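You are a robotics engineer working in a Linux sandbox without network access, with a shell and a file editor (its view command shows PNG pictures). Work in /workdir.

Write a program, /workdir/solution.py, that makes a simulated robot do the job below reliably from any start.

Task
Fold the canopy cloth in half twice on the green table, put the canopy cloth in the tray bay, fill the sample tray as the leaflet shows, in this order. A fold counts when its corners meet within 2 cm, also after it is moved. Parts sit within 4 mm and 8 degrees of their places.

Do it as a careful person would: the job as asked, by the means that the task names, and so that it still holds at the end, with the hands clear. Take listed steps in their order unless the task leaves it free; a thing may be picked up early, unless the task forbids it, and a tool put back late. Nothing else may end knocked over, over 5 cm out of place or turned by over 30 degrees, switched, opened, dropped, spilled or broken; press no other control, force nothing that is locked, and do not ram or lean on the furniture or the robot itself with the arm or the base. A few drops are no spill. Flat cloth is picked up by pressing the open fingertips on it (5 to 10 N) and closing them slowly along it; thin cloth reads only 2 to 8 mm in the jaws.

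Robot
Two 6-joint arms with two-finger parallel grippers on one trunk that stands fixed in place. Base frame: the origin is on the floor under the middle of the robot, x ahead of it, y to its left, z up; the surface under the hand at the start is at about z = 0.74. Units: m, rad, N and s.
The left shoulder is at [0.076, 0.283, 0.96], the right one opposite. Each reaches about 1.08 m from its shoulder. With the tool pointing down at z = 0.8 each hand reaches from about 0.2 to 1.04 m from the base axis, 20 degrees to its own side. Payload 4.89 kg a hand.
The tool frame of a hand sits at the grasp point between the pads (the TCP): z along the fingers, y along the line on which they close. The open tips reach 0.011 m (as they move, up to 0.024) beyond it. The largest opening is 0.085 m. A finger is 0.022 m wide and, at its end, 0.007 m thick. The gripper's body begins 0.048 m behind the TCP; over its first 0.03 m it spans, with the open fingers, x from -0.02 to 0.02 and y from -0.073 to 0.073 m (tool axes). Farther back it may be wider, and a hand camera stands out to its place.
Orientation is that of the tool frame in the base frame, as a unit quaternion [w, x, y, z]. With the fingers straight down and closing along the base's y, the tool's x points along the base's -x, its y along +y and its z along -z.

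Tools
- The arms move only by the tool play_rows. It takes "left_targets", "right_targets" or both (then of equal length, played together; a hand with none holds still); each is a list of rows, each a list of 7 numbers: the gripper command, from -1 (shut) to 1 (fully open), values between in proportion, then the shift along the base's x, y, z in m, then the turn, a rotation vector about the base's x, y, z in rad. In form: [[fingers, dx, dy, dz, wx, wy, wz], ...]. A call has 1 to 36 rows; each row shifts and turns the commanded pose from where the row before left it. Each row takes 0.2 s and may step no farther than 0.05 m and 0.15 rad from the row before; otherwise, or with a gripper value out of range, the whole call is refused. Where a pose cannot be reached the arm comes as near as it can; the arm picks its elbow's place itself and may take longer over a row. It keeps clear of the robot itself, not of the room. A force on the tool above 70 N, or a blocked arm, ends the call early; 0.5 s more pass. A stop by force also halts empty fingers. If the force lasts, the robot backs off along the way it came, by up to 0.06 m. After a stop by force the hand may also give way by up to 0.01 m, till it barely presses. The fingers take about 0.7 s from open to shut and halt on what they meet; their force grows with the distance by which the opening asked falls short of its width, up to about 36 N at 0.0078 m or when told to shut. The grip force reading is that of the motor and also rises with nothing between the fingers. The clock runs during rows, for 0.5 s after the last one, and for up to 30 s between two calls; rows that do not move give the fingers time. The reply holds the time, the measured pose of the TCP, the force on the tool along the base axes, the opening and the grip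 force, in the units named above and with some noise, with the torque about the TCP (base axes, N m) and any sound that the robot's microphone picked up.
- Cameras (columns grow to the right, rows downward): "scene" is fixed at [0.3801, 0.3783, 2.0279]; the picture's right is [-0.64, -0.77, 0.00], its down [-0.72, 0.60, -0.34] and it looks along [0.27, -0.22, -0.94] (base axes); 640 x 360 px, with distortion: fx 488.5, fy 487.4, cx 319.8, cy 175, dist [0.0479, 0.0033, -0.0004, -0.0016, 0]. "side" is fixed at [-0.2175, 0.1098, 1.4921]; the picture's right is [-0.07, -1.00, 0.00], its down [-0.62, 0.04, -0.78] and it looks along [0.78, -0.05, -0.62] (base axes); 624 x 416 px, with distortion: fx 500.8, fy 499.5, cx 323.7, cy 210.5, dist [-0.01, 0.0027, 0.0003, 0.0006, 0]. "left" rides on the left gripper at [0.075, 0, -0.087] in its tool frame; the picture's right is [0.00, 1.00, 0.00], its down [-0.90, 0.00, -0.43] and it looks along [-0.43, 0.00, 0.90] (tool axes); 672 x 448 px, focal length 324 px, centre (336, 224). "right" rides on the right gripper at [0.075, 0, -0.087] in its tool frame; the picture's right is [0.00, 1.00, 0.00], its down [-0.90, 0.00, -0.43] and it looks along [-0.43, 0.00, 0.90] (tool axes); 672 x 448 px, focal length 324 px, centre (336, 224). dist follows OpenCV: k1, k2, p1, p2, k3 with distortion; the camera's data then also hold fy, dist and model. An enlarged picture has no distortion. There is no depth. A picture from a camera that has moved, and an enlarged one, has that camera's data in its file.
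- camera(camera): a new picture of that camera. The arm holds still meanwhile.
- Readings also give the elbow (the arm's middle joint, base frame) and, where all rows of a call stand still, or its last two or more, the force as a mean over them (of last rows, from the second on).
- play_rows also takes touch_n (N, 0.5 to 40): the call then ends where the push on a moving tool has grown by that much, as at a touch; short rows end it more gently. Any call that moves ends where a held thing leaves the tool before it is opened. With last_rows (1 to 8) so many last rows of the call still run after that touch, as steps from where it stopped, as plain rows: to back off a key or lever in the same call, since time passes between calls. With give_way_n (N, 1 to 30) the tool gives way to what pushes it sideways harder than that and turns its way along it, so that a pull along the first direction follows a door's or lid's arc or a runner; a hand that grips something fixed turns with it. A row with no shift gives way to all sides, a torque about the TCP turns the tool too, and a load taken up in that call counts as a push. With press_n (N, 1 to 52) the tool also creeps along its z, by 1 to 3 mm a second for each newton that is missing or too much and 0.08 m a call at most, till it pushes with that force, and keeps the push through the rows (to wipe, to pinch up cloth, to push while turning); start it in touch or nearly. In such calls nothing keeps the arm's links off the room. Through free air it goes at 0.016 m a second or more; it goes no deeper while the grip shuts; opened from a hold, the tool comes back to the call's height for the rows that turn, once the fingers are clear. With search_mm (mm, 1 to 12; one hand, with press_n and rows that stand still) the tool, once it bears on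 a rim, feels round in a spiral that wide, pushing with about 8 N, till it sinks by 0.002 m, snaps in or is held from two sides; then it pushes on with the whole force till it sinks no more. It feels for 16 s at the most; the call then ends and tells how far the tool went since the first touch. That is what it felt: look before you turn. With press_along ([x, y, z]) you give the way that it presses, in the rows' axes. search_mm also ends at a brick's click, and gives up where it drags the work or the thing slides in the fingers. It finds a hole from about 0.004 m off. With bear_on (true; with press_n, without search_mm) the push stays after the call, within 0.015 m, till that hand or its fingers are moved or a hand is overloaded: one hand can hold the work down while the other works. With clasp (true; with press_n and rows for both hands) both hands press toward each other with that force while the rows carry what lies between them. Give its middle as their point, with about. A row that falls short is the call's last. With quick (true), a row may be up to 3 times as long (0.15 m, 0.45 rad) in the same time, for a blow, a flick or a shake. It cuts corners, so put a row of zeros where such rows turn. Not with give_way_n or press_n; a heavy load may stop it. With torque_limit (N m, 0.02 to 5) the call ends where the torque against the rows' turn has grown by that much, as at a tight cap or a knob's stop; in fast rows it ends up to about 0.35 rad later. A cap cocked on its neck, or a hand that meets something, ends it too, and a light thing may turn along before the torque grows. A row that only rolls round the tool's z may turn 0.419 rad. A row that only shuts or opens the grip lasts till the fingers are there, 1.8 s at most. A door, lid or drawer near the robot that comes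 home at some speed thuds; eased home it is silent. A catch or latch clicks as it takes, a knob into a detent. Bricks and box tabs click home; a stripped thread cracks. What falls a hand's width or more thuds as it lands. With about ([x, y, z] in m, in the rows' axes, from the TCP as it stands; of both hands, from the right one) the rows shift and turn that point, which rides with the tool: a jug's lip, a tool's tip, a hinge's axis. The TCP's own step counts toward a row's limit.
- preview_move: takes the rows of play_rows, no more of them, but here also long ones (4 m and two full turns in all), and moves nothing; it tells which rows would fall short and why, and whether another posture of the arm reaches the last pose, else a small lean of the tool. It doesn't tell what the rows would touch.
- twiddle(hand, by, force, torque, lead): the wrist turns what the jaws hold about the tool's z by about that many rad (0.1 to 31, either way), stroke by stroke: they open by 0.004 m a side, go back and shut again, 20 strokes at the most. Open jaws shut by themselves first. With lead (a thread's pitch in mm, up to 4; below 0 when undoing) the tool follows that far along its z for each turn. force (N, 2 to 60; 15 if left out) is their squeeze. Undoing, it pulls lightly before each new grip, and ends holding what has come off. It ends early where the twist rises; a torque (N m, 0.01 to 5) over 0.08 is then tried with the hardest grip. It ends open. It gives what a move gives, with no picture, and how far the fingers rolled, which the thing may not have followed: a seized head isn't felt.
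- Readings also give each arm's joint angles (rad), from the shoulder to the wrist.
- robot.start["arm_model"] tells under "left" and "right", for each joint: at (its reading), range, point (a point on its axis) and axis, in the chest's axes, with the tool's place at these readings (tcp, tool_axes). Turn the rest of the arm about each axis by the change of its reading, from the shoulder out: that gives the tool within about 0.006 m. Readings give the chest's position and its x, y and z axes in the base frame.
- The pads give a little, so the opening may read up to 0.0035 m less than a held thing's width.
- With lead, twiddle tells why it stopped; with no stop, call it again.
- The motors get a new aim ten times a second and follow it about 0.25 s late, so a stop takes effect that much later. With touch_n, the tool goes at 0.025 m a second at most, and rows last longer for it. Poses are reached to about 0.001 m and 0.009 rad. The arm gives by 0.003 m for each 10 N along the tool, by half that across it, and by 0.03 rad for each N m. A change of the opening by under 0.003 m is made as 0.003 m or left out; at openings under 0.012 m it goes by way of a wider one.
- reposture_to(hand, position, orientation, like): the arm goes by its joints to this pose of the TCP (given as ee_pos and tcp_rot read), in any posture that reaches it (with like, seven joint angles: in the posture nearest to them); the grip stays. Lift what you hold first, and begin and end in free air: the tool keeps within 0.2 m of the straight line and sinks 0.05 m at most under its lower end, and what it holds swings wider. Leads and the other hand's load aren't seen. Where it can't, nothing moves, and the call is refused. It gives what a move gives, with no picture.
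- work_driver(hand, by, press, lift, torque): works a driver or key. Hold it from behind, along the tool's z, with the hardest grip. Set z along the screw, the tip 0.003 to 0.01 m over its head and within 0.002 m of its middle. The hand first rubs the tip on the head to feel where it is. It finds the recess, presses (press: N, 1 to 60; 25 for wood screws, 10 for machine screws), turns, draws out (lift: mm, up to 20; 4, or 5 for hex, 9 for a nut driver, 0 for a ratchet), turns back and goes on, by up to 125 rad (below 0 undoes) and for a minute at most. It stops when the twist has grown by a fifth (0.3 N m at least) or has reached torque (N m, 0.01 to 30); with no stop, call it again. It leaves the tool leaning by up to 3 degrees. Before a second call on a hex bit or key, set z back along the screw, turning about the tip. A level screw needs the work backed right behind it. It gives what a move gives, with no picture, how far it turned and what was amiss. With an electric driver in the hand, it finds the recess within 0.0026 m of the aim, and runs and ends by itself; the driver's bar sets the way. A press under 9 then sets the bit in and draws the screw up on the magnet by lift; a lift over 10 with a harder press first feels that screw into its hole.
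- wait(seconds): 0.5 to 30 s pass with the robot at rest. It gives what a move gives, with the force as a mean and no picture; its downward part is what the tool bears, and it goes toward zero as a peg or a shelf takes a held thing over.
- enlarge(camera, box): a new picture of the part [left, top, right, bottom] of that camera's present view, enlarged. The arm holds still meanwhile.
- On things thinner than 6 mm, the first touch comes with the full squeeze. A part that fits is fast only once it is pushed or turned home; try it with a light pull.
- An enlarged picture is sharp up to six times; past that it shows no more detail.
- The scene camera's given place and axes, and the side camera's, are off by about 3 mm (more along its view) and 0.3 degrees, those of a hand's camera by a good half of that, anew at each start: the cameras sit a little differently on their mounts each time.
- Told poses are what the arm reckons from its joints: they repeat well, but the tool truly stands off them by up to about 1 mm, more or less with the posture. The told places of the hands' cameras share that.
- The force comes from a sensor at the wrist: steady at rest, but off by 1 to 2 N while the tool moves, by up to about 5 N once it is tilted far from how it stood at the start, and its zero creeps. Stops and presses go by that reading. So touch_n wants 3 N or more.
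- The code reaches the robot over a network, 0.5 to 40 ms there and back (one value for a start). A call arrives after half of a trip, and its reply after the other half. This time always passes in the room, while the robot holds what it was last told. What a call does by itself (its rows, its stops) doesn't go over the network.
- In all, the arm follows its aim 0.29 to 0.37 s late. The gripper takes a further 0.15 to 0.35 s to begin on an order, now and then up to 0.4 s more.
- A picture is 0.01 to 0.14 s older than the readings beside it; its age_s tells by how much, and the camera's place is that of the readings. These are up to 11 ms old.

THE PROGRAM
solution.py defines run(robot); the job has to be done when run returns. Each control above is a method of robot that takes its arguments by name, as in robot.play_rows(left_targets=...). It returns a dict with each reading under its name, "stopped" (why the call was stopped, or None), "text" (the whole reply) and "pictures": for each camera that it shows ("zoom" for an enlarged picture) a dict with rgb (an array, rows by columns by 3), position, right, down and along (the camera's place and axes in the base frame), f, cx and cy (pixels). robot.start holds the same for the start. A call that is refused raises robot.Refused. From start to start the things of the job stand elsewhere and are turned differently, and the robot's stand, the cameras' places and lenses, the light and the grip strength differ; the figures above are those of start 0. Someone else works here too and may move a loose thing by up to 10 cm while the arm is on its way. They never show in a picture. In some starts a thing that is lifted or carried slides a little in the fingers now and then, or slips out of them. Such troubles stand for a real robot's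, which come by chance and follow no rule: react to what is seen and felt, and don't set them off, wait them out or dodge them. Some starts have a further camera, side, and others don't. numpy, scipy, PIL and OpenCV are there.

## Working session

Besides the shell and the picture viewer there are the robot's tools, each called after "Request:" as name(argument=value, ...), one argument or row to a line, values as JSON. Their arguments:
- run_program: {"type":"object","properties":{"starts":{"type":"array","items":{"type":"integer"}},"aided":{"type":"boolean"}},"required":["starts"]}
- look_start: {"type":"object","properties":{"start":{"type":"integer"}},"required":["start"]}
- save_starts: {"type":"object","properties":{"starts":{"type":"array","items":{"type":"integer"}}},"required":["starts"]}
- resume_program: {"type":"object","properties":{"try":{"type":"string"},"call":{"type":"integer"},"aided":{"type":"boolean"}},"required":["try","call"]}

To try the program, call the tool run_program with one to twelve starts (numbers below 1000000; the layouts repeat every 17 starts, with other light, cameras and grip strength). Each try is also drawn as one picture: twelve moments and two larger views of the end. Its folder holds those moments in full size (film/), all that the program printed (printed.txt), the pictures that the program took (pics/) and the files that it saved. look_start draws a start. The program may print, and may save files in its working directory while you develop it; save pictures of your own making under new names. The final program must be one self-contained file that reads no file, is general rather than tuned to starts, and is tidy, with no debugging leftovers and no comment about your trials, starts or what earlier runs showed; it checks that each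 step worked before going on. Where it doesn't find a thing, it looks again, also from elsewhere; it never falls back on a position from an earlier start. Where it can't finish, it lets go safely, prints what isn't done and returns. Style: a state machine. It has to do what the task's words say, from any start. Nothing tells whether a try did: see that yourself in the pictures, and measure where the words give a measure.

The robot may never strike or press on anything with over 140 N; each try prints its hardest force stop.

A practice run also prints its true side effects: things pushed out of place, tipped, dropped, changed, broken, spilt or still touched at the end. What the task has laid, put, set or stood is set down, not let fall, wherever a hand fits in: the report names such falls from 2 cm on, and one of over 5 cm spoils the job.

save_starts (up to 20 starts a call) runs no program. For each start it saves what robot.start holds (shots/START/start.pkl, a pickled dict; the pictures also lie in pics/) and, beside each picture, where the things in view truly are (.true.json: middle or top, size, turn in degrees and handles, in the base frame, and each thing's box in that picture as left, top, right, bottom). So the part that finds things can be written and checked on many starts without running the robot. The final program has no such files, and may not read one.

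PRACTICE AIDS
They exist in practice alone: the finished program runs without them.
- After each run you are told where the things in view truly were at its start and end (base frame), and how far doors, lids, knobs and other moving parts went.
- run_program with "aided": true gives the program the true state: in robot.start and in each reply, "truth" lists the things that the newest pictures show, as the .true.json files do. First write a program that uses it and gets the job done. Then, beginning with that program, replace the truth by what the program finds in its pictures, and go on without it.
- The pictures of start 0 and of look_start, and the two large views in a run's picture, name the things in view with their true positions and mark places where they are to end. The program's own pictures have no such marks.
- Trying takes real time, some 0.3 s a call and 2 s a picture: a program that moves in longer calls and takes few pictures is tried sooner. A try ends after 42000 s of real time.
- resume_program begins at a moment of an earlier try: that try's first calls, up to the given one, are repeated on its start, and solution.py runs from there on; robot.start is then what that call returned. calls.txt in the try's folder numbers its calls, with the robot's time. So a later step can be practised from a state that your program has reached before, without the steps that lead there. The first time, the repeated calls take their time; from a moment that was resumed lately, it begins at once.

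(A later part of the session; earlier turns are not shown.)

```bash
cd /workdir; cat src/f_fill.py; cat src/dbg.py
```

```text
# ---------------------------------------------------------------- handling the parts

class Grip(collections.namedtuple("Grip", "yaw pitch height bite width opening")):
    """The hand on a part: how far up its axis the pads are, how far the fingertips go past that, and the jaws."""

    SQUEEZE = 0.011

    def on(self, part):
        pose = Pose(part.placed(self.height * UP), self.yaw, self.pitch * toward(self.yaw))
        return pose.backed(finger_length(self.width) - self.bite)


# A part's next move: the grip where it is, the grip at the goal, the part at the goal, and whether that is its socket.
Move = collections.namedtuple("Move", "start end goal seats")


class Planner:
    """Chooses how a part is taken, where it goes, and by which way."""

    HAND = "right"
    CLEAR, GAP, BITE = 0.1, 0.02, 0.012

    def __init__(self, rig, tray):
        self.rig, self.tray = rig, tray

    def home(self, part):
        """A copy of the part in its socket."""
        return part.standing(self.tray.place(SOCKETS[part.socket][0], FLOOR))

    def hover(self, pose):
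        return pose.backed(self.CLEAR / -pose.axes[2, 2])

    def sunk(self, part, grip):
        """How deep the fingertips would be in the table or the plate."""
        pose = grip.on(part)
        fingers = pose.p + hand_outline(grip.width)[0] @ pose.axes.T
        return -min(self.rig.blocks[name].gap(fingers).min() for name in Rig.FLOORS)

    def _room(self, part, grip):
        """The least gap for the open hand on and over the part, up to 1 cm, or -1 if it does not reach there."""
        rig, pose = self.rig, grip.on(part)
        poses = [pose, pose.moved(self.CLEAR * UP), self.hover(pose)]
        if not all(rig.reaches(self.HAND, pose) for pose in poses):
            return -1.0
        return min(0.01, *(rig.room(self.HAND, pose, grip.opening, [part.name]) for pose in poses))

    def _grips(self, part, yaws, pitches, depths, width, opening):
        """(merit, grip) for each yaw and pitch that has room, at the first (height, bite) that stays off the floor."""
        rig, now = self.rig, self.rig.pose(self.HAND)
        roll, bearing = wrap(now.yaw - rig.bearing(self.HAND, now.p)), rig.bearing(self.HAND, part.foot)
        for yaw in yaws:
            for pitch in pitches:
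                grips = (Grip(yaw, pitch, *depth, width, min(opening, JAW_MAX)) for depth in depths)
                grip = next((grip for grip in grips if self.sunk(part, grip) < -0.001), None)
                room = self._room(part, grip) if grip else -1.0
                if room > 0.0012:
                    yield room + 0.5 * grip.bite - 0.001 * abs(wrap(yaw - bearing) - roll), grip

    def move(self, part):
        """The move that brings the part nearest to being seated, or None."""
        if part.upright():
            any_yaw = self.rig.bearing(self.HAND, part.foot) + np.radians(np.arange(0, 360, 7.5))
            if part.kind is not KINDS["handle"] or part.turn is None:
                return self._move_upright(part, any_yaw)
            off_button = part.turn + np.radians(np.add.outer([0, 180], [0, 15, -15, 30, -30, 38, -38, 44, -44]).ravel())
            return self._move_upright(part, off_button) or self._move_upright(part, any_yaw)
        options = itertools.chain(self._across(part, 0.0, 0.013), self._endwise(part), *(
            self._across(part, askew, spare) for spare in (0.013, 0.005) for askew in (0.01, 0.25, -0.25, 0.5, -0.5, 0.7, -0.7)))
        return self._to_free_spot(part, options)

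    def _move_upright(self, part, yaws):
        rig, kind, goal = self.rig, part.kind, self.home(part)
        bearings = [rig.bearing(self.HAND, foot) for foot in (part.foot, goal.foot)]
        depths = [(kind.hold + self.BITE, bite) for bite in (self.BITE, 0.009, 0.006)]
        socket_room = functools.cache(lambda grip: self._room(goal, grip) if self.sunk(goal, grip) < 0.0075 else -1.0)
        direct, other = [], []
        for spare, lean in itertools.product((0.01, 0.006), [*np.arange(0.0, 0.55, 0.1), *np.arange(0.6, 0.97, 0.04)]):
            if direct and max(merit for merit, _ in direct) > 0.024 - 0.03 * lean or other and spare < 0.01 and not lean:
                break
            for merit, grip in self._grips(part, yaws, {lean, -lean}, depths, kind.width, kind.width + spare):
                other.append((merit - 0.03 * lean, grip))
                for yaw in self._socket_yaws(part, grip.yaw):
                    end = grip._replace(yaw=yaw, opening=kind.width + 0.005)
                    if socket_room(end) > 0.0005:
                        twist = abs(wrap(yaw - bearings[1]) - wrap(grip.yaw - bearings[0]))
                        direct.append((other[-1][0] + socket_room(end) - 0.0005 * twist, Move(grip, end, goal, True)))
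        if direct:
            return max(direct, key=lambda option: option[0])[1]
        return self._to_free_spot(part, [(grip, grip.pitch, None) for _, grip in sorted(other, reverse=True)])

    def _socket_yaws(self, part, yaw):
        """The yaws at the socket that turn the part as the leaflet shows, if it is taken at this yaw."""
        period = part.kind.period
        if period is None or part.turn is None:
            return self.tray.frame.yaw + np.radians(np.arange(0, 360, 15))
        return yaw + self.tray.frame.yaw + BUTTON_HEADING - part.turn + np.arange(0, 2 * np.pi - 0.01, period)

    def _across(self, part, askew, spare):
        """Options for a toppled part with the jaws on its sides: first to stand it up, then to lay it elsewhere."""
        kind, axis = part.kind, part.axes[:, 2]
        yaws = heading(axis) + askew + np.radians(np.arange(0, 360, 30 if axis[2] < -0.98 else 180))
        opening = 2 * kind.radius / np.cos(askew) + 0.03 * abs(askew) + spare
        standing, laying = [], []
        for most in (0.008, 0.004):
            depths = list(itertools.product((kind.waist, kind.hold + self.BITE), np.arange(most, -0.001, -0.002)))
            for merit, grip in self._grips(part, yaws, np.arange(-1.0, 1.01, 0.1), depths, kind.width, opening):
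                side = np.copysign(1.0, axis[:2] @ toward(grip.yaw))
                for options, rest, way in [(laying, np.pi / 2, np.pi * (side < 0))] + [(standing, 0.0, None)] * (abs(askew) < 0.1):
                    pitch = grip.pitch + side * (part.tilt() - rest)
                    if abs(pitch) < 1.05:
                        options.append((merit - 0.02 * (grip.pitch ** 2 + pitch ** 2), (grip, pitch, way)))
        for options in (standing, laying):
            yield from (option for _, option in sorted(options, key=lambda entry: -entry[0]))

    def _endwise(self, part):
        """Options for laying a lying part elsewhere with the jaws on its ends."""
        kind, axis = part.kind, part.axes[:, 2]
        yaws = heading(axis) + np.array([0.5, -0.5] if abs(axis[2]) < 0.25 else []) * np.pi
        depths = [(kind.height / 2, bite) for bite in (0.01, 0.006, 0.003)]
        grips = self._grips(part, yaws, np.arange(-0.8, 0.81, 0.1), depths, kind.height, kind.height + 0.012)
        for _, grip in sorted(grips, key=lambda entry: 0.02 * entry[1].pitch ** 2 - entry[0]):
            yield grip, grip.pitch, heading(axis) - grip.yaw

    def aside(self, part, move):
        """The move that stands a held part on the table instead, or None."""
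        return self._to_free_spot(part, [(move.start._replace(yaw=move.end.yaw), move.end.pitch, None)])

    def _free_spots(self, part):
        """Clear places near the part and its socket, where the hand can come from any side."""
        rig, found = self.rig, []
        spots = Grid([-0.1, FRONT + 0.05], [TABLE[0] / 2 - 0.05, 0.05], 0.02).points().reshape(-1, 3)
        space = np.min([block.beside(spots) for name, block in rig.blocks.items() if name not in ("table", part.name)], 0)
        cost = sum(np.linalg.norm(spots - foot, axis=1) for foot in (part.foot, self.home(part).foot)) / 2
        cost += 3 * np.maximum(rig.blocks["table"].beside(spots), -0.1) - 10 * np.minimum(space, 0.06 if part.upright() else 0.08)
        for k in np.argsort(cost):
            bearing = rig.bearing(self.HAND, spots[k])
            far = at(spots[k, :2] + 0.02 * toward(bearing), 0.18)
            if space[k] > part.kind.radius + 0.015 and all(norm(spots[k] - spot) > 0.045 for spot in found) \
                    and all(rig.reaches(self.HAND, Pose(far, bearing + turn)) for turn in (-2, 0, 2)):
                found.append(spots[k])
                if len(found) == 8:
                    break
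        return found

    def _can_raise(self, part):
        """Whether the hand has room to take the lying part slantwise from its top, as it must to stand it up."""
        kind = part.kind
        return self._room(part, Grip(heading(-part.axes[:, 2]), 0.7, kind.waist, 0.0, kind.width, 2 * kind.radius + 0.013)) > 0.008

    def _to_free_spot(self, part, options):
        """The first option that has room at a free spot, or None.

        An option is a grip, the pitch at the end, and where the part then points, from the hand's yaw;
        None for that if it stands. It is laid with its top toward the robot, from where it is easy to stand up.
        """
        spots = self._free_spots(part)
        for grip, pitch, way in options:
            for spot in spots:
                wanted, most = (grip.yaw, 180) if way is None else (self.rig.bearing(self.HAND, spot) + np.pi - way, 60)
                for turn in sorted(np.radians(np.arange(-most, most + 1, 20)), key=abs):
                    end, goal = grip._replace(yaw=wanted + turn, pitch=pitch), part.standing(spot)
                    if way is not None:
                        goal = part.posed(at(spot, part.kind.radius), Rotation.from_euler("yz", [np.pi / 2, end.yaw + way]).as_matrix())
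                    if self.sunk(goal, end) > -0.001:
                        break
                    if self._room(goal, end) > 0.006 and (way is None or self._can_raise(goal)):
                        return Move(grip, end, goal, False)
        return None

    def _track(self, part, start, end):
        """Four points over the table, joined by a way that keeps off tall things, the cloth and the edges."""
        rig, grid = self.rig, Grid(-TABLE / 2 - 0.1, TABLE / 2 + 0.1, 0.01)
        points = grid.points()
        ground = np.max([block.top * (block.beside(points) < (0.08 if name == "leaflet" else part.kind.radius + 0.018))
                         for name, block in rig.blocks.items() if name != part.name], 0)
        root = rig.frame.from_base(rig.arms[self.HAND].root)[:2]
        beyond = np.linalg.norm(points[..., :2] - root, axis=-1) - max(norm(start - root), norm(end - root), 0.75)
        toll = 1 + (ground / 0.025) ** 2 + 20 * inside(self.tray.frame.from_base(points), BAY_SIZE + 0.04, BAY)
        toll += 300 * np.maximum(rig.blocks["table"].beside(points) + 0.06, 0) + 3000 * np.maximum(beyond, 0)
        best, chance = np.linspace(start, end, 4), np.random.default_rng(0)
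        for spread in (0.1, 0.05, 0.02, 0.01):
            tracks = best + np.pad(spread * chance.standard_normal((300, 2, 2)), ((1, 0), (1, 1), (0, 0)))
            tolls = grid.read(toll, np.linspace(tracks[:, :-1], tracks[:, 1:], 30)).mean(0)
            best = tracks[(tolls * np.linalg.norm(np.diff(tracks, axis=1), axis=-1)).sum(1).argmin()]
        return best

    def _clear(self, part, load, width, pose):
        """The pose at the height where the load has a gap under it and the hand has room, and that room."""
        points = pose.p + load @ pose.axes.T
        rise = max(block.top - points[(block.beside(points) < 0.01) | (name == "table"), 2].min(initial=1.0)
                   for name, block in self.rig.blocks.items() if name not in (part.name, "leaflet"))
        pose = pose.moved((rise + self.GAP) * UP)
        while True:
            room = self.rig.room(self.HAND, pose, width, [part.name])
            if room > 0.01 or (pose.p + load @ pose.axes.T)[:, 2].min() > self.CLEAR:
                return pose, min(room, 0.01)
            pose = pose.moved(0.01 * UP)

    def way(self, part, move):
        """Poses that carry the held part to over its goal, never far over what lies beneath it."""
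        rig = self.rig
        start, end = (rig.unwound(self.HAND, pose) for pose in (rig.pose(self.HAND), move.end.on(move.goal)))
        load = (move.goal.points() - end.p) @ end.axes
        track = self._track(part, start.p[:2], end.p[:2])
        along = np.cumsum([0, *np.linalg.norm(np.diff(track, axis=0), axis=1)])
        turns = np.array([[start.yaw, start.lean @ toward(start.yaw)], [end.yaw, move.end.pitch]])
        steps = np.linspace(0, 1, 2 + int(along[-1] / 0.015 + np.abs(turns[1] - turns[0]).sum() / 0.2))
        ways = []
        for going, turning in ((steps, steps), (1.5 * steps, 2 * steps - 1), (1.5 * steps - 0.5, 2 * steps)):
            places = np.column_stack([np.interp(going * along[-1], along, track[:, k]) for k in (0, 1)])
            angles = turns[0] + np.clip(turning, 0, 1)[:, None] * (turns[1] - turns[0])
            poses, rooms = zip(*[self._clear(part, load, move.end.width, Pose(at(xy, 0.1), yaw, pitch * toward(yaw)))
                                 for xy, (yaw, pitch) in zip(places, angles)])
            heights = ndimage.grey_dilation([pose.p[2] for pose in poses], structure=[-0.05, -0.025, 0, 0, 0, -0.025, -0.05], mode="nearest")
            poses = [pose.placed(at(pose.p, z)) for pose, z in zip(poses, heights)]
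            ways.append((min(rooms) - max(0, max(rig.posture(self.HAND, pose).stretch for pose in poses) - Rig.STRETCH), poses))
            if ways[-1][0] >= 0.01:
                break
        return max(ways, key=lambda way: way[0])[1]


class Filler:
    """Looks at the parts, takes them from the table and sets them into their sockets."""

    HAND = Planner.HAND
    SLANTED = np.array([-0.47, 0.0, 0.883])

    def __init__(self, rig, tray):
        self.rig, self.tray = rig, tray
        self.planner = Planner(rig, tray)
        self.parts = [Part(*step) for step in LEAFLET]
        self.wide = None

    def note_places(self):
        """Brings the things that the arms keep clear of up to date."""
        frame, blocks = self.tray.frame, {name: self.rig.blocks[name] for name in ("table", "leaflet")}
        blocks["plate"] = Block(frame.origin, TRAY, PLATE, frame.yaw)
        for k, side in enumerate(np.array([(1, 0), (-1, 0), (0, 1), (0, -1)])):
            blocks[f"rim {k}"] = Block(self.tray.place(side * (TRAY / 2 - 0.003)), np.where(side, 0.006, TRAY), RIM, frame.yaw)
        for part in self.parts:
            if part.seated:
                part.take_pose(self.planner.home(part))
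            if part.foot is not None:
                blocks[part.name] = part.block()
        self.rig.blocks = blocks

    def besides(self, part):
        """Everything that may hide the part."""
        return [other for other in self.parts if other is not part and other.foot is not None] + [self.rig.blocks["leaflet"]]
< truncated lines 252-302 >
...ndle"] or abs(wrap(part.turn - self.tray.frame.yaw - BUTTON_HEADING)) < np.radians(6)

    def _look_from(self, part, yaw, pitch=0.0):
        rig, bearing = self.rig, self.rig.bearing(self.HAND, part.middle())
        poses = [rig.facing(self.HAND, part.middle(), distance, bearing + np.clip(wrap(yaw + turn - bearing), -2.4, 2.4), self.SLANTED, pitch)
                 for distance in (0.27, 0.33, 0.42, 0.55) for turn in (0.0, 0.5, -0.5)]
        self.travel(max(poses, key=lambda pose: min(rig.room(self.HAND, pose, JAW_MAX), 0.025)), JAW_MAX)
        return self._close_up(part, 0.055 - part.kind.radius)

    def examine(self, part):
        """Looks at the part from three sides to find how it stands or lies; False if it is not there."""
        bearing = self.rig.bearing(self.HAND, part.middle())
        sights = [self._look_from(part, bearing + turn) for turn in (-2.0, 0.0, 2.0)]
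        if part.examine(sights, self.tray) < 0.25:
            return False
        if part.kind is KINDS["handle"]:
            if part.axes[:, 2] @ at(-toward(bearing), 1.5) < 0:
                part.take_pose(part.inverted())
            end = sights[1] if part.upright() else self._look_from(part, heading(-part.axes[:, 2]), 0.35)
            if not part.read_turn(end.view):
                part.take_pose(part.inverted())
        if part.upright():
            floors = np.array([FLOOR, PLATE] if self.tray.block().beside(part.foot) < 0 else [0.0])
            part.take_pose(part.standing(at(part.middle(), floors[np.abs(floors - part.foot[2]).argmin()])))
            part.read_turn(sights[1].view)
        return True

    # -- the moves

    def holds(self, grip):
        return -Grip.SQUEEZE + 0.002 < self.rig.width(self.HAND) - grip.width < 0.009

    def pick(self, part, grip):
        """Closes the jaws on the part; False if the hand meets something first or finds nothing."""
        rig, pose = self.rig, grip.on(part)
        self.travel(pose.moved(Planner.CLEAR * UP), grip.opening)
        rig.go(self.HAND, pose.placed(at(pose.p, part.points()[:, 2].max() + 0.035)))
        if not rig.go(self.HAND, pose, touch_n=5):
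            return False
        rig.set_jaws({self.HAND: grip.width - Grip.SQUEEZE})
        return self.holds(grip)

    def carry(self, part, move):
        """Lifts the held part and takes it to over its goal; False if the hand is stopped or has lost it."""
        first, *way = self.planner.way(part, move)
        return all(self.rig.go(self.HAND, *poses, speed=0.12) and self.holds(move.end) for poses in ([first], way))

    def let_go(self, grip):
        rig = self.rig
        rig.set_jaws({self.HAND: grip.opening})
        pose = rig.pose(self.HAND)
        rig.go(self.HAND, pose.moved(0.03 * UP), speed=0.06)
        rig.go(self.HAND, pose.moved(Planner.CLEAR * UP))

    def release(self, grip):
        """Opens the hand where it is, after lowering what it may still hold until that touches."""
        if self.rig.jaws[self.HAND] < grip.width and self.holds(grip):
            self.rig.go(self.HAND, self.rig.pose(self.HAND).moved(-0.15 * UP), touch_n=3)
        self.let_go(grip)

    def lower(self, move):
        """Brings the held part straight down to its goal, or until it touches."""
        rig, pose, height = self.rig, move.end.on(move.goal), self.rig.pose(self.HAND).p[2]
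        if rig.go(self.HAND, pose.placed(at(pose.p, height)), pose.placed(at(pose.p, min(height, pose.p[2] + 0.03))), speed=0.1):
            rig.go(self.HAND, pose.moved(-0.004 * UP), touch_n=3)

    def insert(self, move):
        """Lowers the held part into its socket, feeling for it if need be; False if it does not go in."""
        rig, bottom = self.rig, move.end.on(move.goal).p[2] + max(self.planner.sunk(move.goal, move.end), 0.0)
        self.lower(move)
        for rows, feeling in ((12, dict(press_n=7, give_way_n=2)), (4, dict(press_n=8, search_mm=5))):
            if self.holds(move.end) and rig.pose(self.HAND).p[2] > bottom + 0.0035:
                rig.play({self.HAND: [rig.row(self.HAND)] * rows}, press_along=[0.0, 0.0, -1.0], **feeling)
        return self.holds(move.end) and rig.pose(self.HAND).p[2] <= bottom + 0.0035

import pickle, os, traceback
np.set_printoptions(precision=3, suppress=True, linewidth=200)
def start_no():
    try: return int(os.getcwd().split('start')[-1].split('_')[0].split('/')[0])
    except ValueError: return 0
PlainRig = Rig
class Rig(PlainRig):
    def __init__(s, robot):
        PlainRig.__init__(s, robot); s.T = {}; s.n = 0; s.log = []; s.notes = open('notes.txt', 'w')
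        for t in robot.start.get('truth') or []: s.T[t['name']] = t
        for h in HANDS: s.jaws[h] = s.width(h)
    def note(s, *a):
        print(s.n, round(s.last['time']), *a, file=s.notes, flush=True)
    def view(s, camera, box=None):
        v = PlainRig.view(s, camera, box)
        d = dict(v.__dict__); d['rgb'] = cv2.imencode('.png', v.rgb)[1]; d['free'] = cv2.imencode('.png', v.free)[1]
        T = {k: {a: (s.frame.from_base(b) if a in ('centre', 'top', 'own_corners') else b) for a, b in t.items()} for k, t in s.T.items()}
        pickle.dump((d, T, s.frame.yaw, {h: (s.pose(h).p, s.pose(h).yaw, s.pose(h).lean, s.width(h)) for h in HANDS}), open('view_%03d_%s.pkl' % (s.n, camera), 'wb'))
        return v
    def call(s, c, **k):
        r = PlainRig.call(s, c, **k); s.n += 1
        for t in r.get('truth') or []: s.T[t['name']] = t
        if c == 'play_rows':
            s.note(' '.join('%s %s F%s w%.1f' % (h[0], (s.tip(h) * 1000).round(), s.force(h).round(), s.width(h) * 1000) for h in HANDS if h + '_targets' in k), [x for x in k if 'targets' not in x])
            for l in r['text'].split('\n'):
                if not l.startswith(('time', 'left_', 'right_', 'chest', 'left joints', 'right joints')) and 'as much as was asked' not in l: s.note('  !', l[:200])
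        return r
    def corners(s):
        return s.frame.from_base(s.T['canopy cloth']['own_corners']) if 'canopy cloth' in s.T else None
    def cloth(s):
        if 'canopy cloth' not in s.T: return ''
        c = s.T['canopy cloth']; C = s.corners(); D = np.sort(np.linalg.norm(C[:, None] - C, axis=-1)[np.triu_indices(4, 1)])
        return '%s top%d pairs%s' % ((C * 1000).round().astype(int).tolist(), (c['top_z'] - .74) * 1000, (D[[0, 1, 5]] * 1000).round().astype(int).tolist())
    def snap(s, sh, tag):
        s.note('SNAP', tag, s.cloth(), *(('area%.2f' % (sh.area / SIDE ** 2), 'sides', (sh.sides() * 1000).round(), 'flaws', (sh.flaws() * 1000).round() if sh.area > .84 * SIDE ** 2 else '') if sh.found else ()))
        pickle.dump((sh.__dict__ | {'grid': sh.grid.__dict__, 'stripes': sh.stripes.astype(np.float16), 'depth': None}, s.corners()), open('snap_%03d_%s.pkl' % (s.n, tag), 'wb'))
PlainFolder = Folder
class Folder(PlainFolder):
    def _centred(s, grip, sheet, view):
        pose = grip.pose; q = PlainFolder._centred(s, grip, sheet, view); s.rig.note('CENTRE', ((q.p - pose.p) * 1000).round(1), 'lean', q.lean, s.rig.cloth()); return q
    def corner_height(s, sheet, k):
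        z = PlainFolder.corner_height(s, sheet, k); C = s.rig.corners()
        t = 0 if C is None else C[np.linalg.norm(C[:, :2] - sheet.corners()[k], axis=1).argmin(), 2]
        s.rig.note('HEIGHT', k, '%.1f %.1f' % (z * 1000, t * 1000)); s.rig.log.append('h%d=%.1f(%.0f)' % (k, z * 1000, t * 1000)); return z
    def pinch(s, grips, **k):
        ok = PlainFolder.pinch(s, grips, **k)
        for h in grips if s.rig.T else (): s.rig.view(h)
        s.rig.note('PINCHED', s.rig.cloth()); return ok
    def _lay_poses(s, hand, x, scale):
        r = PlainFolder._lay_poses(s, hand, x, scale); s.rig.note('LAY', hand, r and [p.lean for p in r[3:]]); return r
class Smoother(Smoother):
    def _sweep(s, xy, way, first, last, lean, force):
        s.rig.note('SWEEP', 'brush' if lean else 'stretch', first); super()._sweep(xy, way, first, last, lean, force)
PlainScooper = Scooper
class Scooper(PlainScooper):
    def spied(s, method, *a):
        rig = s.rig; play = rig.play; rig.note('FRONT', s.front, s.depth, s.overhang(a[0]), a[0].slant())
        def spy(rows, **k):
            ok = play(rows, **k); h = list(rows)[0]
            if rig.jaws[h] < 0.03 and len(rows) == 1 and rig.T: rig.view(h); rig.note('   ', rig.cloth())
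            return ok
        rig.play = spy
        try: return method(s, *a)
        finally: del rig.play
    def stow(s, *a): return s.spied(PlainScooper.stow, *a)
    def fold(s, *a): return s.spied(PlainScooper.fold, *a)
PlainFiller = Filler
SCORE = [0]; _fitted, _examine = Part.fitted, Part.examine
def fitted(s, *a):
    r = _fitted(s, *a); SCORE[0] = r[1]; return r
def examine(s, *a):
    SCORE[0] = _examine(s, *a); return SCORE[0]
Part.fitted, Part.examine = fitted, examine
import time
class Planner(Planner):
    def move(s, part):
        t = time.process_time(); m = super().move(part)
        s.rig.note('PLAN', part.name, '%.1fs' % (time.process_time() - t), *((np.array(m.start), np.array(m.end[:2]), 'seat' if m.seats else m.goal.foot, 'tilt%d' % np.degrees(m.goal.tilt())) if m else ('NONE',))); return m
    def way(s, part, move):
        t = time.process_time(); w = super().way(part, move)
        s.rig.note('WAY', '%.1fs' % (time.process_time() - t), len(w), (np.array([p.p for p in w[::max(1, len(w) // 7)]]) * 1000).round().astype(int).tolist()); return w
class Filler(PlainFiller):
    def truth(s, part):
        t = s.rig.T.get(part.name.replace(' ', ' sample '))
        return (s.rig.frame.from_base(t['centre']), np.radians(t['yaw']) - s.rig.frame.yaw, t['tilt']) if t else (np.zeros(3), 0, 0)
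    def err(s, part):
        c, yaw, tilt = s.truth(part)
        if part.foot is None: return 'none'
        return '%s%s%s' % (((part.placed([0, 0, part.kind.height / 2]) - c) * 1000).round(1), '' if part.turn is None else ' turn%d' % np.degrees(wrap(part.turn - yaw, part.kind.period)), ' tilt%d/%d' % (np.degrees(part.tilt()), tilt) if tilt or part.tilt() else '')
    def note_places(s):
        c = s.rig.blocks.get('cloth'); PlainFiller.note_places(s)
        if c: s.rig.blocks['cloth'] = c
    def sight(s, part, grip):
        ok = PlainFiller.sight(s, part, grip); s.rig.note('SIGHT', part.name, ok, '%.2f' % SCORE[0], s.err(part), (part.foot * 1000).round()); return ok
    def examine(s, part):
        ok = PlainFiller.examine(s, part); s.rig.note('EXAMINE', part.name, ok, '%.2f' % SCORE[0], s.err(part), (part.foot * 1000).round(), part.axes[:, 2]); return ok
    def pick(s, part, grip):
        ok = PlainFiller.pick(s, part, grip); s.rig.note('PICK', part.name, ok, 'w%.1f' % (s.rig.width('right') * 1000)); return ok
    def see_tray(s, *a, **k):
        ok = PlainFiller.see_tray(s, *a, **k); t = s.rig.T.get('sample tray', {'centre': np.zeros(3)})
        s.rig.note('TRAY', ok, (s.tray.frame.origin * 1000).round(1), round(np.degrees(s.tray.frame.yaw), 2), 'true', (s.rig.frame.from_base(t['centre']) * 1000).round(1)); return ok
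    def insert(s, move):
        part = [p for p in s.parts if p.name == move.goal.name][0]
        s.rig.note('HELD', part.name, s.err(part))
        ok = PlainFiller.insert(s, move); s.rig.note('INSERT', part.name, ok, ((s.rig.pose('right').p - move.end.on(move.goal).p) * 1000).round(1)); return ok
plain_end = strip_end
def strip_end(view, frame):
    f = plain_end(view, frame); print('END', ((f.origin - frame.origin) * 1000).round(), (f.origin * 1000).round(), round(f.yaw, 2), file=open('end.txt', 'a')); return f
def run_no():
    try: return int(os.getcwd().split('/')[-1][:3])
    except ValueError: return 0
def resumed(robot):
    J = DJob(robot); rig = J.rig
    rig.call('camera', camera='scene'); t = rig.T['green table']; yaw = np.radians(t['yaw'])
    rig.frame = Frame(t['top'], wrap(yaw + np.pi * (np.array(t['top'][:2]) @ left_of(toward(yaw)) < 0)))
    J.tray.frame = Frame([0.225, -0.118, 0], 0)
    rig.blocks.update({'table': Block((0, 0), TABLE, 0.0), 'parts': Block((0.475, 0.0), (0.26, 0.66), 0.08), 'tray': J.tray.block()})
    t = rig.T.get('leaflet'); rig.blocks['leaflet'] = Leaflet(Frame(at(rig.frame.from_base(t['centre']) - [0, 0.0965, 0], 0), np.radians(t['yaw']) - rig.frame.yaw)) if t else Leaflet(Frame([0.12, 0.095, 0], 0))
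    if rig.corners() is None: rig.view('left')
    J.cloth_place = rig.corners().mean(0)[:2]
    return J
LIMIT = 2200
FORCE = {935: 'inspect_bay', 937: 'inspect_bay'}
class DJob(Job):
    def corners_meet(s, slack):
        s.hist.append('B' + ','.join('%.1f' % (s.sheet.bluntness(k) * 1000) for k in s.free_corners)); return Job.corners_meet(s, slack) and not (s.now == FORCE.get(start_no(), os.environ.get('UNDO')) and not s.tries['undo'])
    def track_tray(s, view):
        ok = Job.track_tray(s, view); s.rig.note('TRACK', ok, (s.tray.frame.origin * 1000).round(1), round(np.degrees(s.tray.frame.yaw), 2)); return ok
    def see_cloth(s, *a):
        ok = Job.see_cloth(s, *a); s.rig.snap(s.sheet, s.before + '-' + s.now)
        if ok: s.hist.append('%.2f' % (s.sheet.area / SIDE ** 2) + ('/' + ','.join('%d' % round(f * 1000) for f in s.sheet.flaws()) if s.sheet.area > .84 * SIDE ** 2 else ''))
        if s.now not in ('inspect_flat',) and s.rig.cloth(): s.hist.append(s.rig.cloth().split('pairs')[1].replace(' ', ''))
        return ok
    def run(s, state=None, stop=()):
        state = state or s.find_work_place; s.hist = []; s.now = ''
        try:
            while state and state.__name__ not in stop:
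                s.before, s.now = s.now, state.__name__; s.rig.note('STATE', s.now, s.rig.mounts if s.before == 'calibrate' else '')
                if s.now not in ('inspect_flat', 'inspect_strip', 'inspect_edge', 'inspect_packet', 'inspect_bay', 'find_work_place', 'find_front', 'find_tray', 'calibrate', 'spread'): s.hist.append({'bring_to_edge': 'e ', 'smooth': s.due and 'erbo'[s.due[0][0]] + str(s.due[0][1]), 'centre': 'c ', 'square_up': 'SQ%d' % (s.skew() * 1000 if s.now == 'square_up' else 0), 'turn_over': 'FLIP', 'choose_fold': '', 'sight_part': '.', 'pick_part': 'p', 'seat_part': 'S', 'set_part_down': 'A', 'next_part': '', 'carry_part': '', 'check_seat': '', 'count_part': '|', 'examine_part': 'E', 'release_part': '!', 'lose_track': '?'}.get(s.now, ' ' + s.now + ' '))
                state = state(); s.hist += s.rig.log; s.rig.log = []
                if state in (s.spread, s.turn_over) and s.rig.last['time'] > LIMIT: s.hist.append('TIMEOUT'); break
                if s.now == 'survey': s.rig.note('SURVEY', *[p.name + ' ' + s.filler.err(p) + ';' for p in s.filler.parts if not p.seated])
                if s.now == 'spread': s.hist.append('s' if s.spreader.slid else 'P%d' % len(s.spreader.known) if s.spreader.laid else 'miss')
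        except Exception: print(traceback.format_exc()[-900:])
        print(' '.join(''.join(h if len(h) < 2 and h != 's' else ' ' + h + ' ' for h in s.hist).split())); state is None and s.report()
def run(robot):
    DJob(robot).run()
```

```bash
cd /workdir; sed -n 250,304p src/f_fill.py; grep -n "black runner" runs/056_start934/notes.txt | cut -c1-220
```

```text
        """Everything that may hide the part."""
        return [other for other in self.parts if other is not part and other.foot is not None] + [self.rig.blocks["leaflet"]]

    def travel(self, pose, jaws):
        """Takes the empty hand to a pose over the parts, round the leaflet if that is in the way."""
        rig, start = self.rig, self.rig.pose(self.HAND)
        rig.jaws[self.HAND], top = jaws, max(start.p[2], pose.p[2])
        ways = [[pose]] + [[end.placed([end.p[0] + aside, min(end.p[1], front), top + rise]) for end in (start, pose)] + [pose]
                           for aside, front, rise in ((0.0, 1.0, 0.0), (0.02, -0.03, 0.0), (0.07, -0.05, 0.03))]
        rig.go(self.HAND, *max(ways, key=lambda way: min(rig.room_along(self.HAND, way), 0.02)))

    # -- looking

    def survey(self, spots):
        rig, views = self.rig, []
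        for spot in spots:
            bearing = rig.bearing(self.HAND, at(spot, 0))
            self.travel(rig.facing(self.HAND, at(spot, 0), 0.45, np.pi * (np.cos(bearing) < 0)), JAW_MAX)
            views.append(rig.view(self.HAND))
        return views

    def see_tray(self, view, afresh=False):
        """Brings the tray's place up to date; False if the view does not show it."""
        view = view.without([part for part in self.parts if part.foot is not None])
        found = self.tray.follow(view, (0.006, 0.003, 0.0015), 18) or afresh and self.tray.search(view)
        self.note_places()
        return found

    def _close_up(self, part, spare):
        """Tints of an enlarged picture of the part and of so much around it."""
        self.wide = self.rig.view(self.HAND)
        box = self.wide.box((part.points()[:, None] + spare * np.vstack([np.eye(3), -np.eye(3)])).reshape(-1, 3))
        return Tints(self.rig.view(self.HAND, box), self.tray, self.besides(part))

    def sight(self, part, grip):
        """Measures an upright part from over it; False if it does not show so there."""
        self.travel(self.planner.hover(grip.on(part)), grip.opening)
        tints = self._close_up(part, 0.009)
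        fit, score = max((part.fitted(part.covers([tints]), reaches, Part.SLIDING)
                          for reaches in ((0.01, 0.005, 0.002), (0.004, 0.002))), key=lambda fit: fit[1])
        part.take_pose(fit)
        return score > (0.15 if part.colour == "silver" else 0.33) and part.read_turn(tints.view)

    def crowded(self, part):
        """Whether the last picture shows something unknown beside the part."""
        things = self.besides(part) + [part, self.tray.block()]
        return Tints(self.wide, self.tray, things).strange_area(part.foot, 0.07) > 0.00015

    def is_home(self, part):
        off = part.foot - self.planner.home(part).foot
        if not part.upright() or norm(off[:2]) > 0.005 or abs(off[2]) > 0.006:
            return False
        return part.kind is not KINDS["handle"] or abs(wrap(part.turn - self.tray.frame.yaw - BUTTON_HEADING)) < np.radians(6)

    def _look_from(self, part, yaw, pitch=0.0):
576:458 985 SURVEY red handle [468.8 176.9  39. ]; black handle [391.  168.7  39. ]; blue handle [418.7 -37.1  39. ]; yellow handle [ 443.1 -161.2   39. ]; black runner [ 525.3 -143.9   22.5]; white runner [ 400.5 -282.4
705:536 1091 PLAN black runner 0.2s [6.942 0.    0.04  0.012 0.022 0.032] [1.567 0.   ] seat tilt0
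707:539 1094 SIGHT black runner True 0.55 [ 525.9 -144.2   22.5] turn20 [ 526. -144.    0.]
708:539 1094 PLAN black runner 0.6s [7.335 0.    0.04  0.012 0.022 0.032] [7.767 0.   ] seat tilt0
710:542 1097 SIGHT black runner True 0.59 [ 525.6 -143.9   22.5] turn20 [ 526. -144.    0.]
711:542 1097 PLAN black runner 0.6s [7.465 0.    0.04  0.012 0.022 0.032] [7.894 0.   ] seat tilt0
717:546 1103 PICK black runner True w22.8
724:549 1108 HELD black runner [ 152.2 -197.1   60.1] turn20
731:553 1124 INSERT black runner True [0.7 0.6 2. ]
737:559 1129 SIGHT black runner False 0.22 [ 157.6 -195.8   27.5] [ 158. -196.    5.]
744:568 1140 EXAMINE black runner True 0.27 [ 151.8 -203.7   27.5] turn2 [ 152. -204.    5.] [0. 0. 1.]
```

```bash
cd /workdir; cat src/e_parts.py
```

```text
# ---------------------------------------------------------------- seeing the parts

class Kind:
    """A sort of part, made of convex pieces of (height, radius) in mm.

    Upright, the fingertips go down to hold; toppled, it is taken at its waist.
    It looks the same after a turn by period, or after any turn if that is None.
    """

    def __init__(self, pieces, hold, waist, period=None):
        self.pieces = [np.vstack([Edges.ring((0, 0), r, z, 32).points for z, r in piece]) / 1000 for piece in pieces]
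        self.z, self.r = np.vstack(pieces).T / 1000
        self.height, self.radius = self.z[-1], self.r.max()
        self.hold, self.waist, self.period = hold, waist, period
        self.width = 2 * max(np.interp(hold, self.z, self.r), self.r[self.z >= hold].max())
        self.skin = np.vstack([Edges.ring((0, 0), np.interp(z, self.z, self.r), z, 12).points
                               for z in np.union1d(self.z, np.linspace(0, self.height, 8))])


KINDS = {
    "handle": Kind([[(0, 20), (76, 20), (78, 18.8)]], 0.055, 0.03, 2 * np.pi),
    "runner": Kind([[(0, 14), (2, 15), (7, 15), (12, 10)], [(14, 9), (41, 9)], [(42, 11.2), (45, 11.2)]], 0.028, 0.023, np.pi / 4),
    "knob": Kind([[(0, 17.3), (18, 18), (25, 17.4), (31, 13.7), (36, 7.5), (38, 1)]], 0.01, 0.016),
    "ferrule": Kind([[(0, 9), (3, 9.4), (12, 9.5), (25, 8.7), (40, 7), (55, 5)]], 0.009, 0.016),
    "finial": Kind([[(0, 12), (17, 12), (22, 11), (26, 8.3), (29, 4.3), (30, 1)]], 0.007, 0.013),
}

# Bounds of log(red / green), log(blue / green) and log(brightness), each less that of the table.
COLOURS = {
    "red": [(0.9, 3.0), (-0.4, 0.5), (-3.0, 0.2)],
    "black": [(-0.25, 0.35), (-0.25, 0.5), (-4.0, -0.9)],
    "blue": [(-1.0, 0.1), (0.55, 2.0), (-2.0, 0.3)],
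    "yellow": [(0.25, 0.7), (-3.0, -0.6), (-1.2, 0.5)],
    "white": [(0.1, 0.4), (0.05, 0.42), (-0.6, 2.0)],
    "brown": [(0.35, 0.8), (-0.4, 0.28), (-1.6, 0.2)],
    "pink": [(0.5, 0.95), (0.33, 0.8), (-0.6, 1.0)],
    "gold": [(0.1, 0.7), (-3.0, -0.5), (-1.8, 0.3)],
    "silver": [(0.1, 0.4), (0.05, 0.45), (-0.7, 2.0)],
    "teal": [(-1.5, -0.2), (0.1, 0.55), (-1.2, 0.4)],
}

# The leaflet's steps: each part with its socket. The handles' buttons face the tray's label.
LEAFLET = [("red", "handle", 0), ("black", "handle", 1), ("blue", "handle", 2), ("yellow", "handle", 3),
           ("black", "runner", 4), ("white", "runner", 7), ("brown", "knob", 5), ("pink", "knob", 6),
           ("brown", "ferrule", 8), ("gold", "ferrule", 11), ("silver", "finial", 9), ("teal", "finial", 10)]
BUTTON_HEADING = -np.pi / 2

# Half of the wire clip on a handle's top, whose closed end points to the button.
CLIP = np.array([(8.5, 0), (7.5, 4), (4.5, 6.5), (1, 7.3), (-3.5, 6.5), (-6.5, 4.7), (-8.3, 3), (-10.3, 4.5)]) / 1000


class Tints:
    """What a view shows: where the table or the tray's plate is bare, and where something strange covers them."""

    def __init__(self, view, tray, things=()):
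        self.view, self.plate = view.without(things), Block(tray.frame.origin, TRAY, PLATE, tray.frame.yaw)
        self.shades = np.sqrt(cv2.GaussianBlur(view.rgb.astype(np.float32), (0, 0), 1.0) / 255)
        green, colours = greenness(view.rgb), log_colours(view.rgb, 0.7)
        pixels = np.stack(np.meshgrid(np.arange(view.width), np.arange(view.height)), -1)
        if (green > 0.7).mean() > 0.05:
            tray.table_colour = np.median(colours[green > 0.7], 0)
        red, mid, blue = (colours - tray.table_colour).transpose(2, 0, 1)
        self.values = np.stack([red - mid, blue - mid, (red + mid + blue) / 3], -1)
        plate, vague = self._on_tray(tray, pixels)
        on_table = inside(view.ground(pixels), TABLE - 0.008) & (view.ray(pixels)[..., 2] < 0)
        self.judged = (on_table & ~vague | (green > 0.7)).astype(np.float32)
        self.bare = np.maximum(green * (self.values[..., 2] > -1.0), plate) * self.judged
        self.strange = self.judged - self.bare

    def _on_tray(self, tray, pixels):
        """The pixels that show the bare plate, and those of the tray on which a part would not stand out."""
        spots = tray.frame.from_base(self.view.ground(pixels, PLATE))[..., :2]
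        over = inside(spots, TRAY + 0.008) | inside(tray.frame.from_base(self.view.ground(pixels)), TRAY + 0.004)
        label = inside(spots, (0.103, 0.018), (0, -0.171))
        plain = inside(spots, (0.186, 0.172), (0, -0.086)) & ~label
        for centre, radius in SOCKETS:
            plain[over] &= np.linalg.norm(spots[over] - centre, axis=-1) > radius + 0.002
        sample = self.values[plain & (self.view.free > 0)]
        off = self.values - (np.median(sample, 0) if len(sample) > 200 else [0.25, 0.28, -0.2])
        tint = np.hypot(off[..., 0], off[..., 1])
        clear = (tint > 0.3 + 0.25 * label) | (off[..., 2] > 0.3) & ~label
        cloth = (spots[..., 1] > -0.005) & (off[..., 1] - off[..., 0] > 0.15)
        return plain & (tint < 0.2) & (np.abs(off[..., 2] + 0.25) < 0.55), over & (cloth | ~plain & ~clear)

    def match(self, colour):
        low, high = np.array(COLOURS[colour], np.float32).T
        return cv2.inRange(self.values, low, high) / np.float32(255) * self.strange

    def strange_area(self, centre, reach):
        """How much of the table around centre is covered by something unknown."""
        grid = Grid(centre[:2] - reach, centre[:2] + reach, 0.002)
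        points = grid.points()
        covered = self.view.shows(points) & (self.view.sample(points, self.strange) > 0.7) & inside(points, TABLE - 0.03)
        return ndimage.binary_opening(covered, iterations=2).sum() * grid.step ** 2


class Part:
    """One of the samples: where its foot is, if that is known, where its axis points, and how it is turned."""

    SLIDING, TUMBLING = np.array([1, 1, 0, 0, 0]), np.ones(5)

    def __init__(self, colour, kind, socket):
        self.name, self.colour, self.kind, self.socket = f"{colour} {kind}", colour, KINDS[kind], socket
        self.foot, self.axes, self.turn = None, np.eye(3), None
        self.seated = self.doubtful = False
        self.not_at = []

    def placed(self, points):
        return self.foot + np.asarray(points) @ self.axes.T

    def points(self):
        return self.placed(self.kind.skin)

    def middle(self):
        return self.placed(0.45 * self.kind.height * UP)

    def tilt(self):
        return float(np.arccos(np.clip(self.axes[2, 2], -1, 1)))

    def upright(self):
        return self.tilt() < 0.2

    def block(self):
        span = self.kind.height * self.axes[:2, 2]
        return Block(self.foot[:2] + span / 2, (norm(span), 0.0), self.points()[:, 2].max(), heading(span), self.kind.radius)

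    def posed(self, middle, axes):
        """A copy of the part with its middle there."""
        part = copy.copy(self)
        part.foot, part.axes, part.turn = middle - 0.45 * self.kind.height * axes[:, 2], axes, None
        return part

    def standing(self, foot):
        return self.posed(foot + 0.45 * self.kind.height * UP, np.eye(3))

    def inverted(self):
        return self.posed(self.placed(0.55 * self.kind.height * UP), self.axes * [1, -1, -1])

    def take_pose(self, other):
        self.foot, self.axes, self.turn = other.foot, other.axes, other.turn

    # -- fitting its outline

    def _nudged(self, change):
        """A copy that is shifted, and tipped so that its ends shift by as much, about its middle."""
        spin = Rotation.from_rotvec(self.axes[:, :2] @ change[3:] / (0.5 * self.kind.height))
        return self.posed(self.middle() + change[:3], spin.as_matrix() @ self.axes)

    def _outline(self, view, spacing):
        """Points on its outline in the view, in its own axes, and their outward normals in the picture."""
        rims = []
        for piece in self.kind.pieces:
            pixels = view.pixel(self.placed(piece))
            order = cv2.convexHull(pixels.astype(np.float32), returnPoints=False)[:, 0]
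            sides = pixels[np.roll(order, -1)] - pixels[order]
            lengths = np.linalg.norm(sides, axis=1) + 1e-9
            rims.append((piece[order], pixels[order], sides[:, ::-1] * [1, -1] / lengths[:, None], lengths))
        found = []
        for points, _, normals, lengths in rims:
            marks = np.interp(np.arange(0, lengths.sum(), spacing), np.cumsum([0, *lengths]), np.arange(len(lengths) + 1))
            k = marks.astype(int) % len(lengths)
            points = points[k] + (marks % 1)[:, None] * (np.roll(points, -1, 0) - points)[k]
            pixels = view.pixel(self.placed(points))[:, None]
            outer = np.all([((pixels - corners) * out).sum(-1).max(1) > -0.3 for _, corners, out, _ in rims], 0)
            found.append(np.hstack([points, normals[k]])[outer])
        return np.hsplit(np.vstack(found), [3])

    def _probe(self, tints, cover, reach):
        """Across each point of its outline, how well the edge would fit at 81 steps; and the steps per change of pose."""
        view = tints.view
        scale = view.focal[0] / max((self.middle() - view.eye) @ view.axes[2], 0.05)
        points, normals = self._outline(view, 0.0015 * scale)
        pixels, step = view.pixel(self.placed(points)), scale * reach / 28
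        probes = (pixels[:, None] + step * np.arange(-40, 41)[:, None] * normals[:, None]).astype(np.float32)
        shades, cover, free = (cv2.remap(image, probes, None, cv2.INTER_LINEAR) for image in (tints.shades, cover, view.free))
        blur = max(0.8, 1.0 / step)
        slope = np.linalg.norm(ndimage.gaussian_filter1d(shades, blur, 1, order=1), axis=-1) * blur
        edge = np.clip((slope - ndimage.gaussian_filter1d(slope, 3 * blur, 1)) / 0.008 - 0.25, 0, 1)
        edge = ndimage.gaussian_filter1d(ndimage.maximum_filter1d(edge, 5, 1), 1.5, 1)
        band = int(np.clip(0.003 * scale / step, 4, 12))
        region = ndimage.correlate1d(cover, [1 / band] * band + [0] + [-1 / band] * band, 1)
        seen = ndimage.minimum_filter1d(free, 9, 1) * (tints.plate.gap(self.placed(points)) > 0)[:, None]
        moves = [((view.pixel(self._nudged(1e-4 * way).placed(points)) - pixels) * normals).sum(1) for way in np.eye(5)]
        return seen * (edge + 0.6 * region) / 1.6, seen[:, 40], np.array(moves) / (1e-4 * step)

    def fitted(self, sights, reaches, freedom):
        """A copy of the part whose outline fits these (Tints, cover) best, near its pose; and how well, 1 at best."""
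        part, score, chance = self, 0.0, np.random.default_rng(0)
        sights = [(tints, cover) for tints, cover in sights if tints.view.frames(self.points())]
        for reach in reaches if sights else ():
            merits, seen, moves = zip(*[part._probe(tints, cover, reach) for tints, cover in sights])
            merits, seen, moves = np.vstack(merits), np.concatenate(seen), np.hstack(moves)
            best, spread = np.zeros(5), 0.35 * reach * freedom
            for _ in range(4):
                changes = np.vstack([best, best + spread * chance.standard_normal((200, 5))])
                steps = np.clip(np.rint(40 + changes @ moves), 0, 80).astype(int)
                scores = merits[np.arange(len(merits)), steps].sum(1) / max(seen.sum(), 0.4 * len(seen))
                scores -= 0.02 * (np.linalg.norm(changes, axis=1) / reach) ** 2
                best, score, spread = changes[scores.argmax()], scores.max(), 0.45 * spread
            part = part._nudged(best)
        return part, float(score)

    def covers(self, sights):
        """Each of these Tints with a picture of how likely the part is what it shows."""
        return [(tints, 0.4 * tints.strange + 0.6 * tints.match(self.colour)) for tints in sights]

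    # -- finding it

    def _colour_score(self, sights, grid, levels, heights):
        """For each cell, how much of the part's colour shows at these heights over it: 1 at best, under 0 if bare."""
        total, weight = 0.0, 0.0
        near, wide = 0.4 * self.kind.radius / grid.step, int(6 * (self.kind.radius + self.kind.height / 4) / grid.step)
        for tints in sights:
            layers = np.dstack([tints.match(self.colour), tints.bare, tints.judged]) * tints.view.free[..., None]
            for z in heights:
                hits, bare, seen = tints.view.sample(grid.points() + (levels + z)[..., None] * UP, layers).transpose(2, 0, 1)
                total += cv2.GaussianBlur(hits - 0.7 * bare, (0, 0), near) - 2 * cv2.blur(hits, (wide, wide))
                weight += cv2.GaussianBlur(seen, (0, 0), near)
        return total / np.maximum(weight, len(heights))

    def find(self, sights, tray):
        """Puts the part, upright, where its colour and shape show best; False if they show nowhere."""
        grid = Grid([-0.3, FRONT], TABLE / 2, 0.003)
        points, covers = grid.points(), self.covers(sights)
        levels = PLATE * (tray.block().beside(points) < 0)
        score = np.maximum(*(self._colour_score(sights, grid, levels, heights)
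                             for heights in (np.array([0.3, 0.6, 0.9]) * self.kind.height, [self.kind.radius])))
        for spot in self.not_at:
            score[np.linalg.norm(points[..., :2] - spot[:2], axis=-1) < 0.025] = 0
        found = []
        for _ in range(4):
            _, top, _, cell = cv2.minMaxLoc(score)
            if top < 0.08:
                break
            part, shape = self.standing(at(grid.place(cell), levels[cell[::-1]])).fitted(covers, (0.02, 0.01), self.SLIDING)
            unmoved = self.foot is not None and norm((part.foot - self.foot)[:2]) < 0.01
            found.append((top + shape + 0.3 * (unmoved and top + shape > 0.55), unmoved, part))
            score[np.linalg.norm(points[..., :2] - grid.place(cell), axis=-1) < 0.025] = 0
        if not found:
            self.foot, self.doubtful, self.not_at = None, True, []
            return False
        merit, unmoved, part = max(found, key=lambda entry: entry[0])
        self.doubtful |= merit < 0.55 or self.foot is not None and not unmoved
        self.take_pose(part)
        return True

    def examine(self, sights, tray):
        """Finds how the part lies near its place from close pictures from several sides; gives how well that fits."""
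        covers = self.covers(sights)
        grid = Grid(self.middle()[:2] - 0.051, self.middle()[:2] + 0.051, 0.003)
        cells = np.array([grid.points(z) for z in np.arange(0.003, 0.08, 0.003)])
        votes = sum(tints.view.sample(cells.reshape(-1, cells.shape[2], 3), (cover - 2 * tints.bare) * tints.view.free)
                    for tints, cover in covers).reshape(cells.shape[:3])
        votes = ndimage.gaussian_filter(np.maximum(votes, 0) ** 2, 0.3 * self.kind.radius / grid.step)
        labels, _ = ndimage.label(votes >= 0.6 * votes.max())
        middle = cells[labels == labels.flat[votes.argmax()]].mean(0)
        starts = [Rotation.from_euler("yz", [tilt, 360 * k / count], degrees=True).as_matrix()
                  for tilt, count in ((0, 1), (45, 6), (90, 12), (135, 6), (180, 1)) for k in range(count)]
        parts = [self.posed(middle, axes) for axes in starts]
        for reaches, kept in (((0.014, 0.01), 7), ((0.01, 0.006, 0.004), 3), ((0.004, 0.003), 1)):
            fits = sorted((part.fitted(covers, reaches, self.TUMBLING) for part in parts), key=lambda fit: -fit[1])
            parts = [part for part, _ in fits[:kept]]
        sunk = [self.standing(tray.place(SOCKETS[k][0], FLOOR)) for k in tray.open if SOCKETS[k][1] > self.kind.radius]
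        fits += [part.fitted(covers, (0.004, 0.003), self.SLIDING) for part in sunk if norm((part.foot - middle)[:2]) < 0.03]
        part, score = max(fits, key=lambda fit: fit[1])
        self.take_pose(part)
        return score

    # -- its turn

    def read_turn(self, view):
        """Reads its turn off a close picture; False if it is a handle whose top does not show there."""
        if self.kind is KINDS["runner"]:
            self.turn = self.notch_turn(view)
        if self.kind is KINDS["handle"]:
            self.turn, shine = self.clip_turn(view)
            return shine > 0.06
        return True

    def clip_turn(self, view):
        """Where the wire clip on a handle's top points, and how clearly it shows."""
        half = np.vstack([np.linspace(a, b, 4) for a, b in zip(CLIP, CLIP[1:])])
        wire = np.vstack([half, half * [1, -1]])
        grid = Grid([-0.015] * 2, [0.015] * 2, 0.0002)
        top = cv2.GaussianBlur(view.sample(self.placed(grid.points(self.kind.height - 0.001)), brightness(view.rgb)), (0, 0), 0.8)
        top = cv2.GaussianBlur(ndimage.grey_closing(top, 11) - ndimage.grey_opening(top, 11), (0, 0), 1.5)
        shifts = Grid([-0.0024] * 2, [0.0024] * 2, 0.0003).points()[..., :2].reshape(-1, 1, 2)
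        shine, turn = max((grid.read(top, shifts + turned(wire, turn)).mean(1).max(), turn)
                          for turn in np.radians(np.arange(0, 360, 1.5)))
        return turn, shine - np.median(top)

    def notch_turn(self, view):
        """Where one of the eight notches in a runner's foot points."""
        ring = Edges.ring(self.foot, 0.0138, self.foot[2] + 0.005, 192)
        angles = np.arctan2(ring.normals[:, 1], ring.normals[:, 0])
        facing = np.clip(np.cos(angles - heading(view.eye - self.foot)) + 0.5, 0, 1)
        shade = view.sample(ring.points[None], log_colours(view.rgb, 1.0))[0].mean(-1)
        shade = (shade - ndimage.uniform_filter1d(shade, 24, mode="wrap")) * facing
        return float(np.angle(-shade @ np.exp(8j * angles))) / 8


def find_parts(parts, views, tray, things):
    """Finds the loose parts, the biggest first; what a found one covers counts no more for the others."""
    sights = [Tints(view, tray, things + [part for part in parts if part.seated]) for view in views]
    for part in sorted(parts, key=lambda part: (-part.kind.radius * part.kind.height, part.colour == "black")):
        if not part.seated and part.find(sights, tray):
            for tints in sights:
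                tints.view.hide(part.middle() + 0.85 * (part.points() - part.middle()))
```

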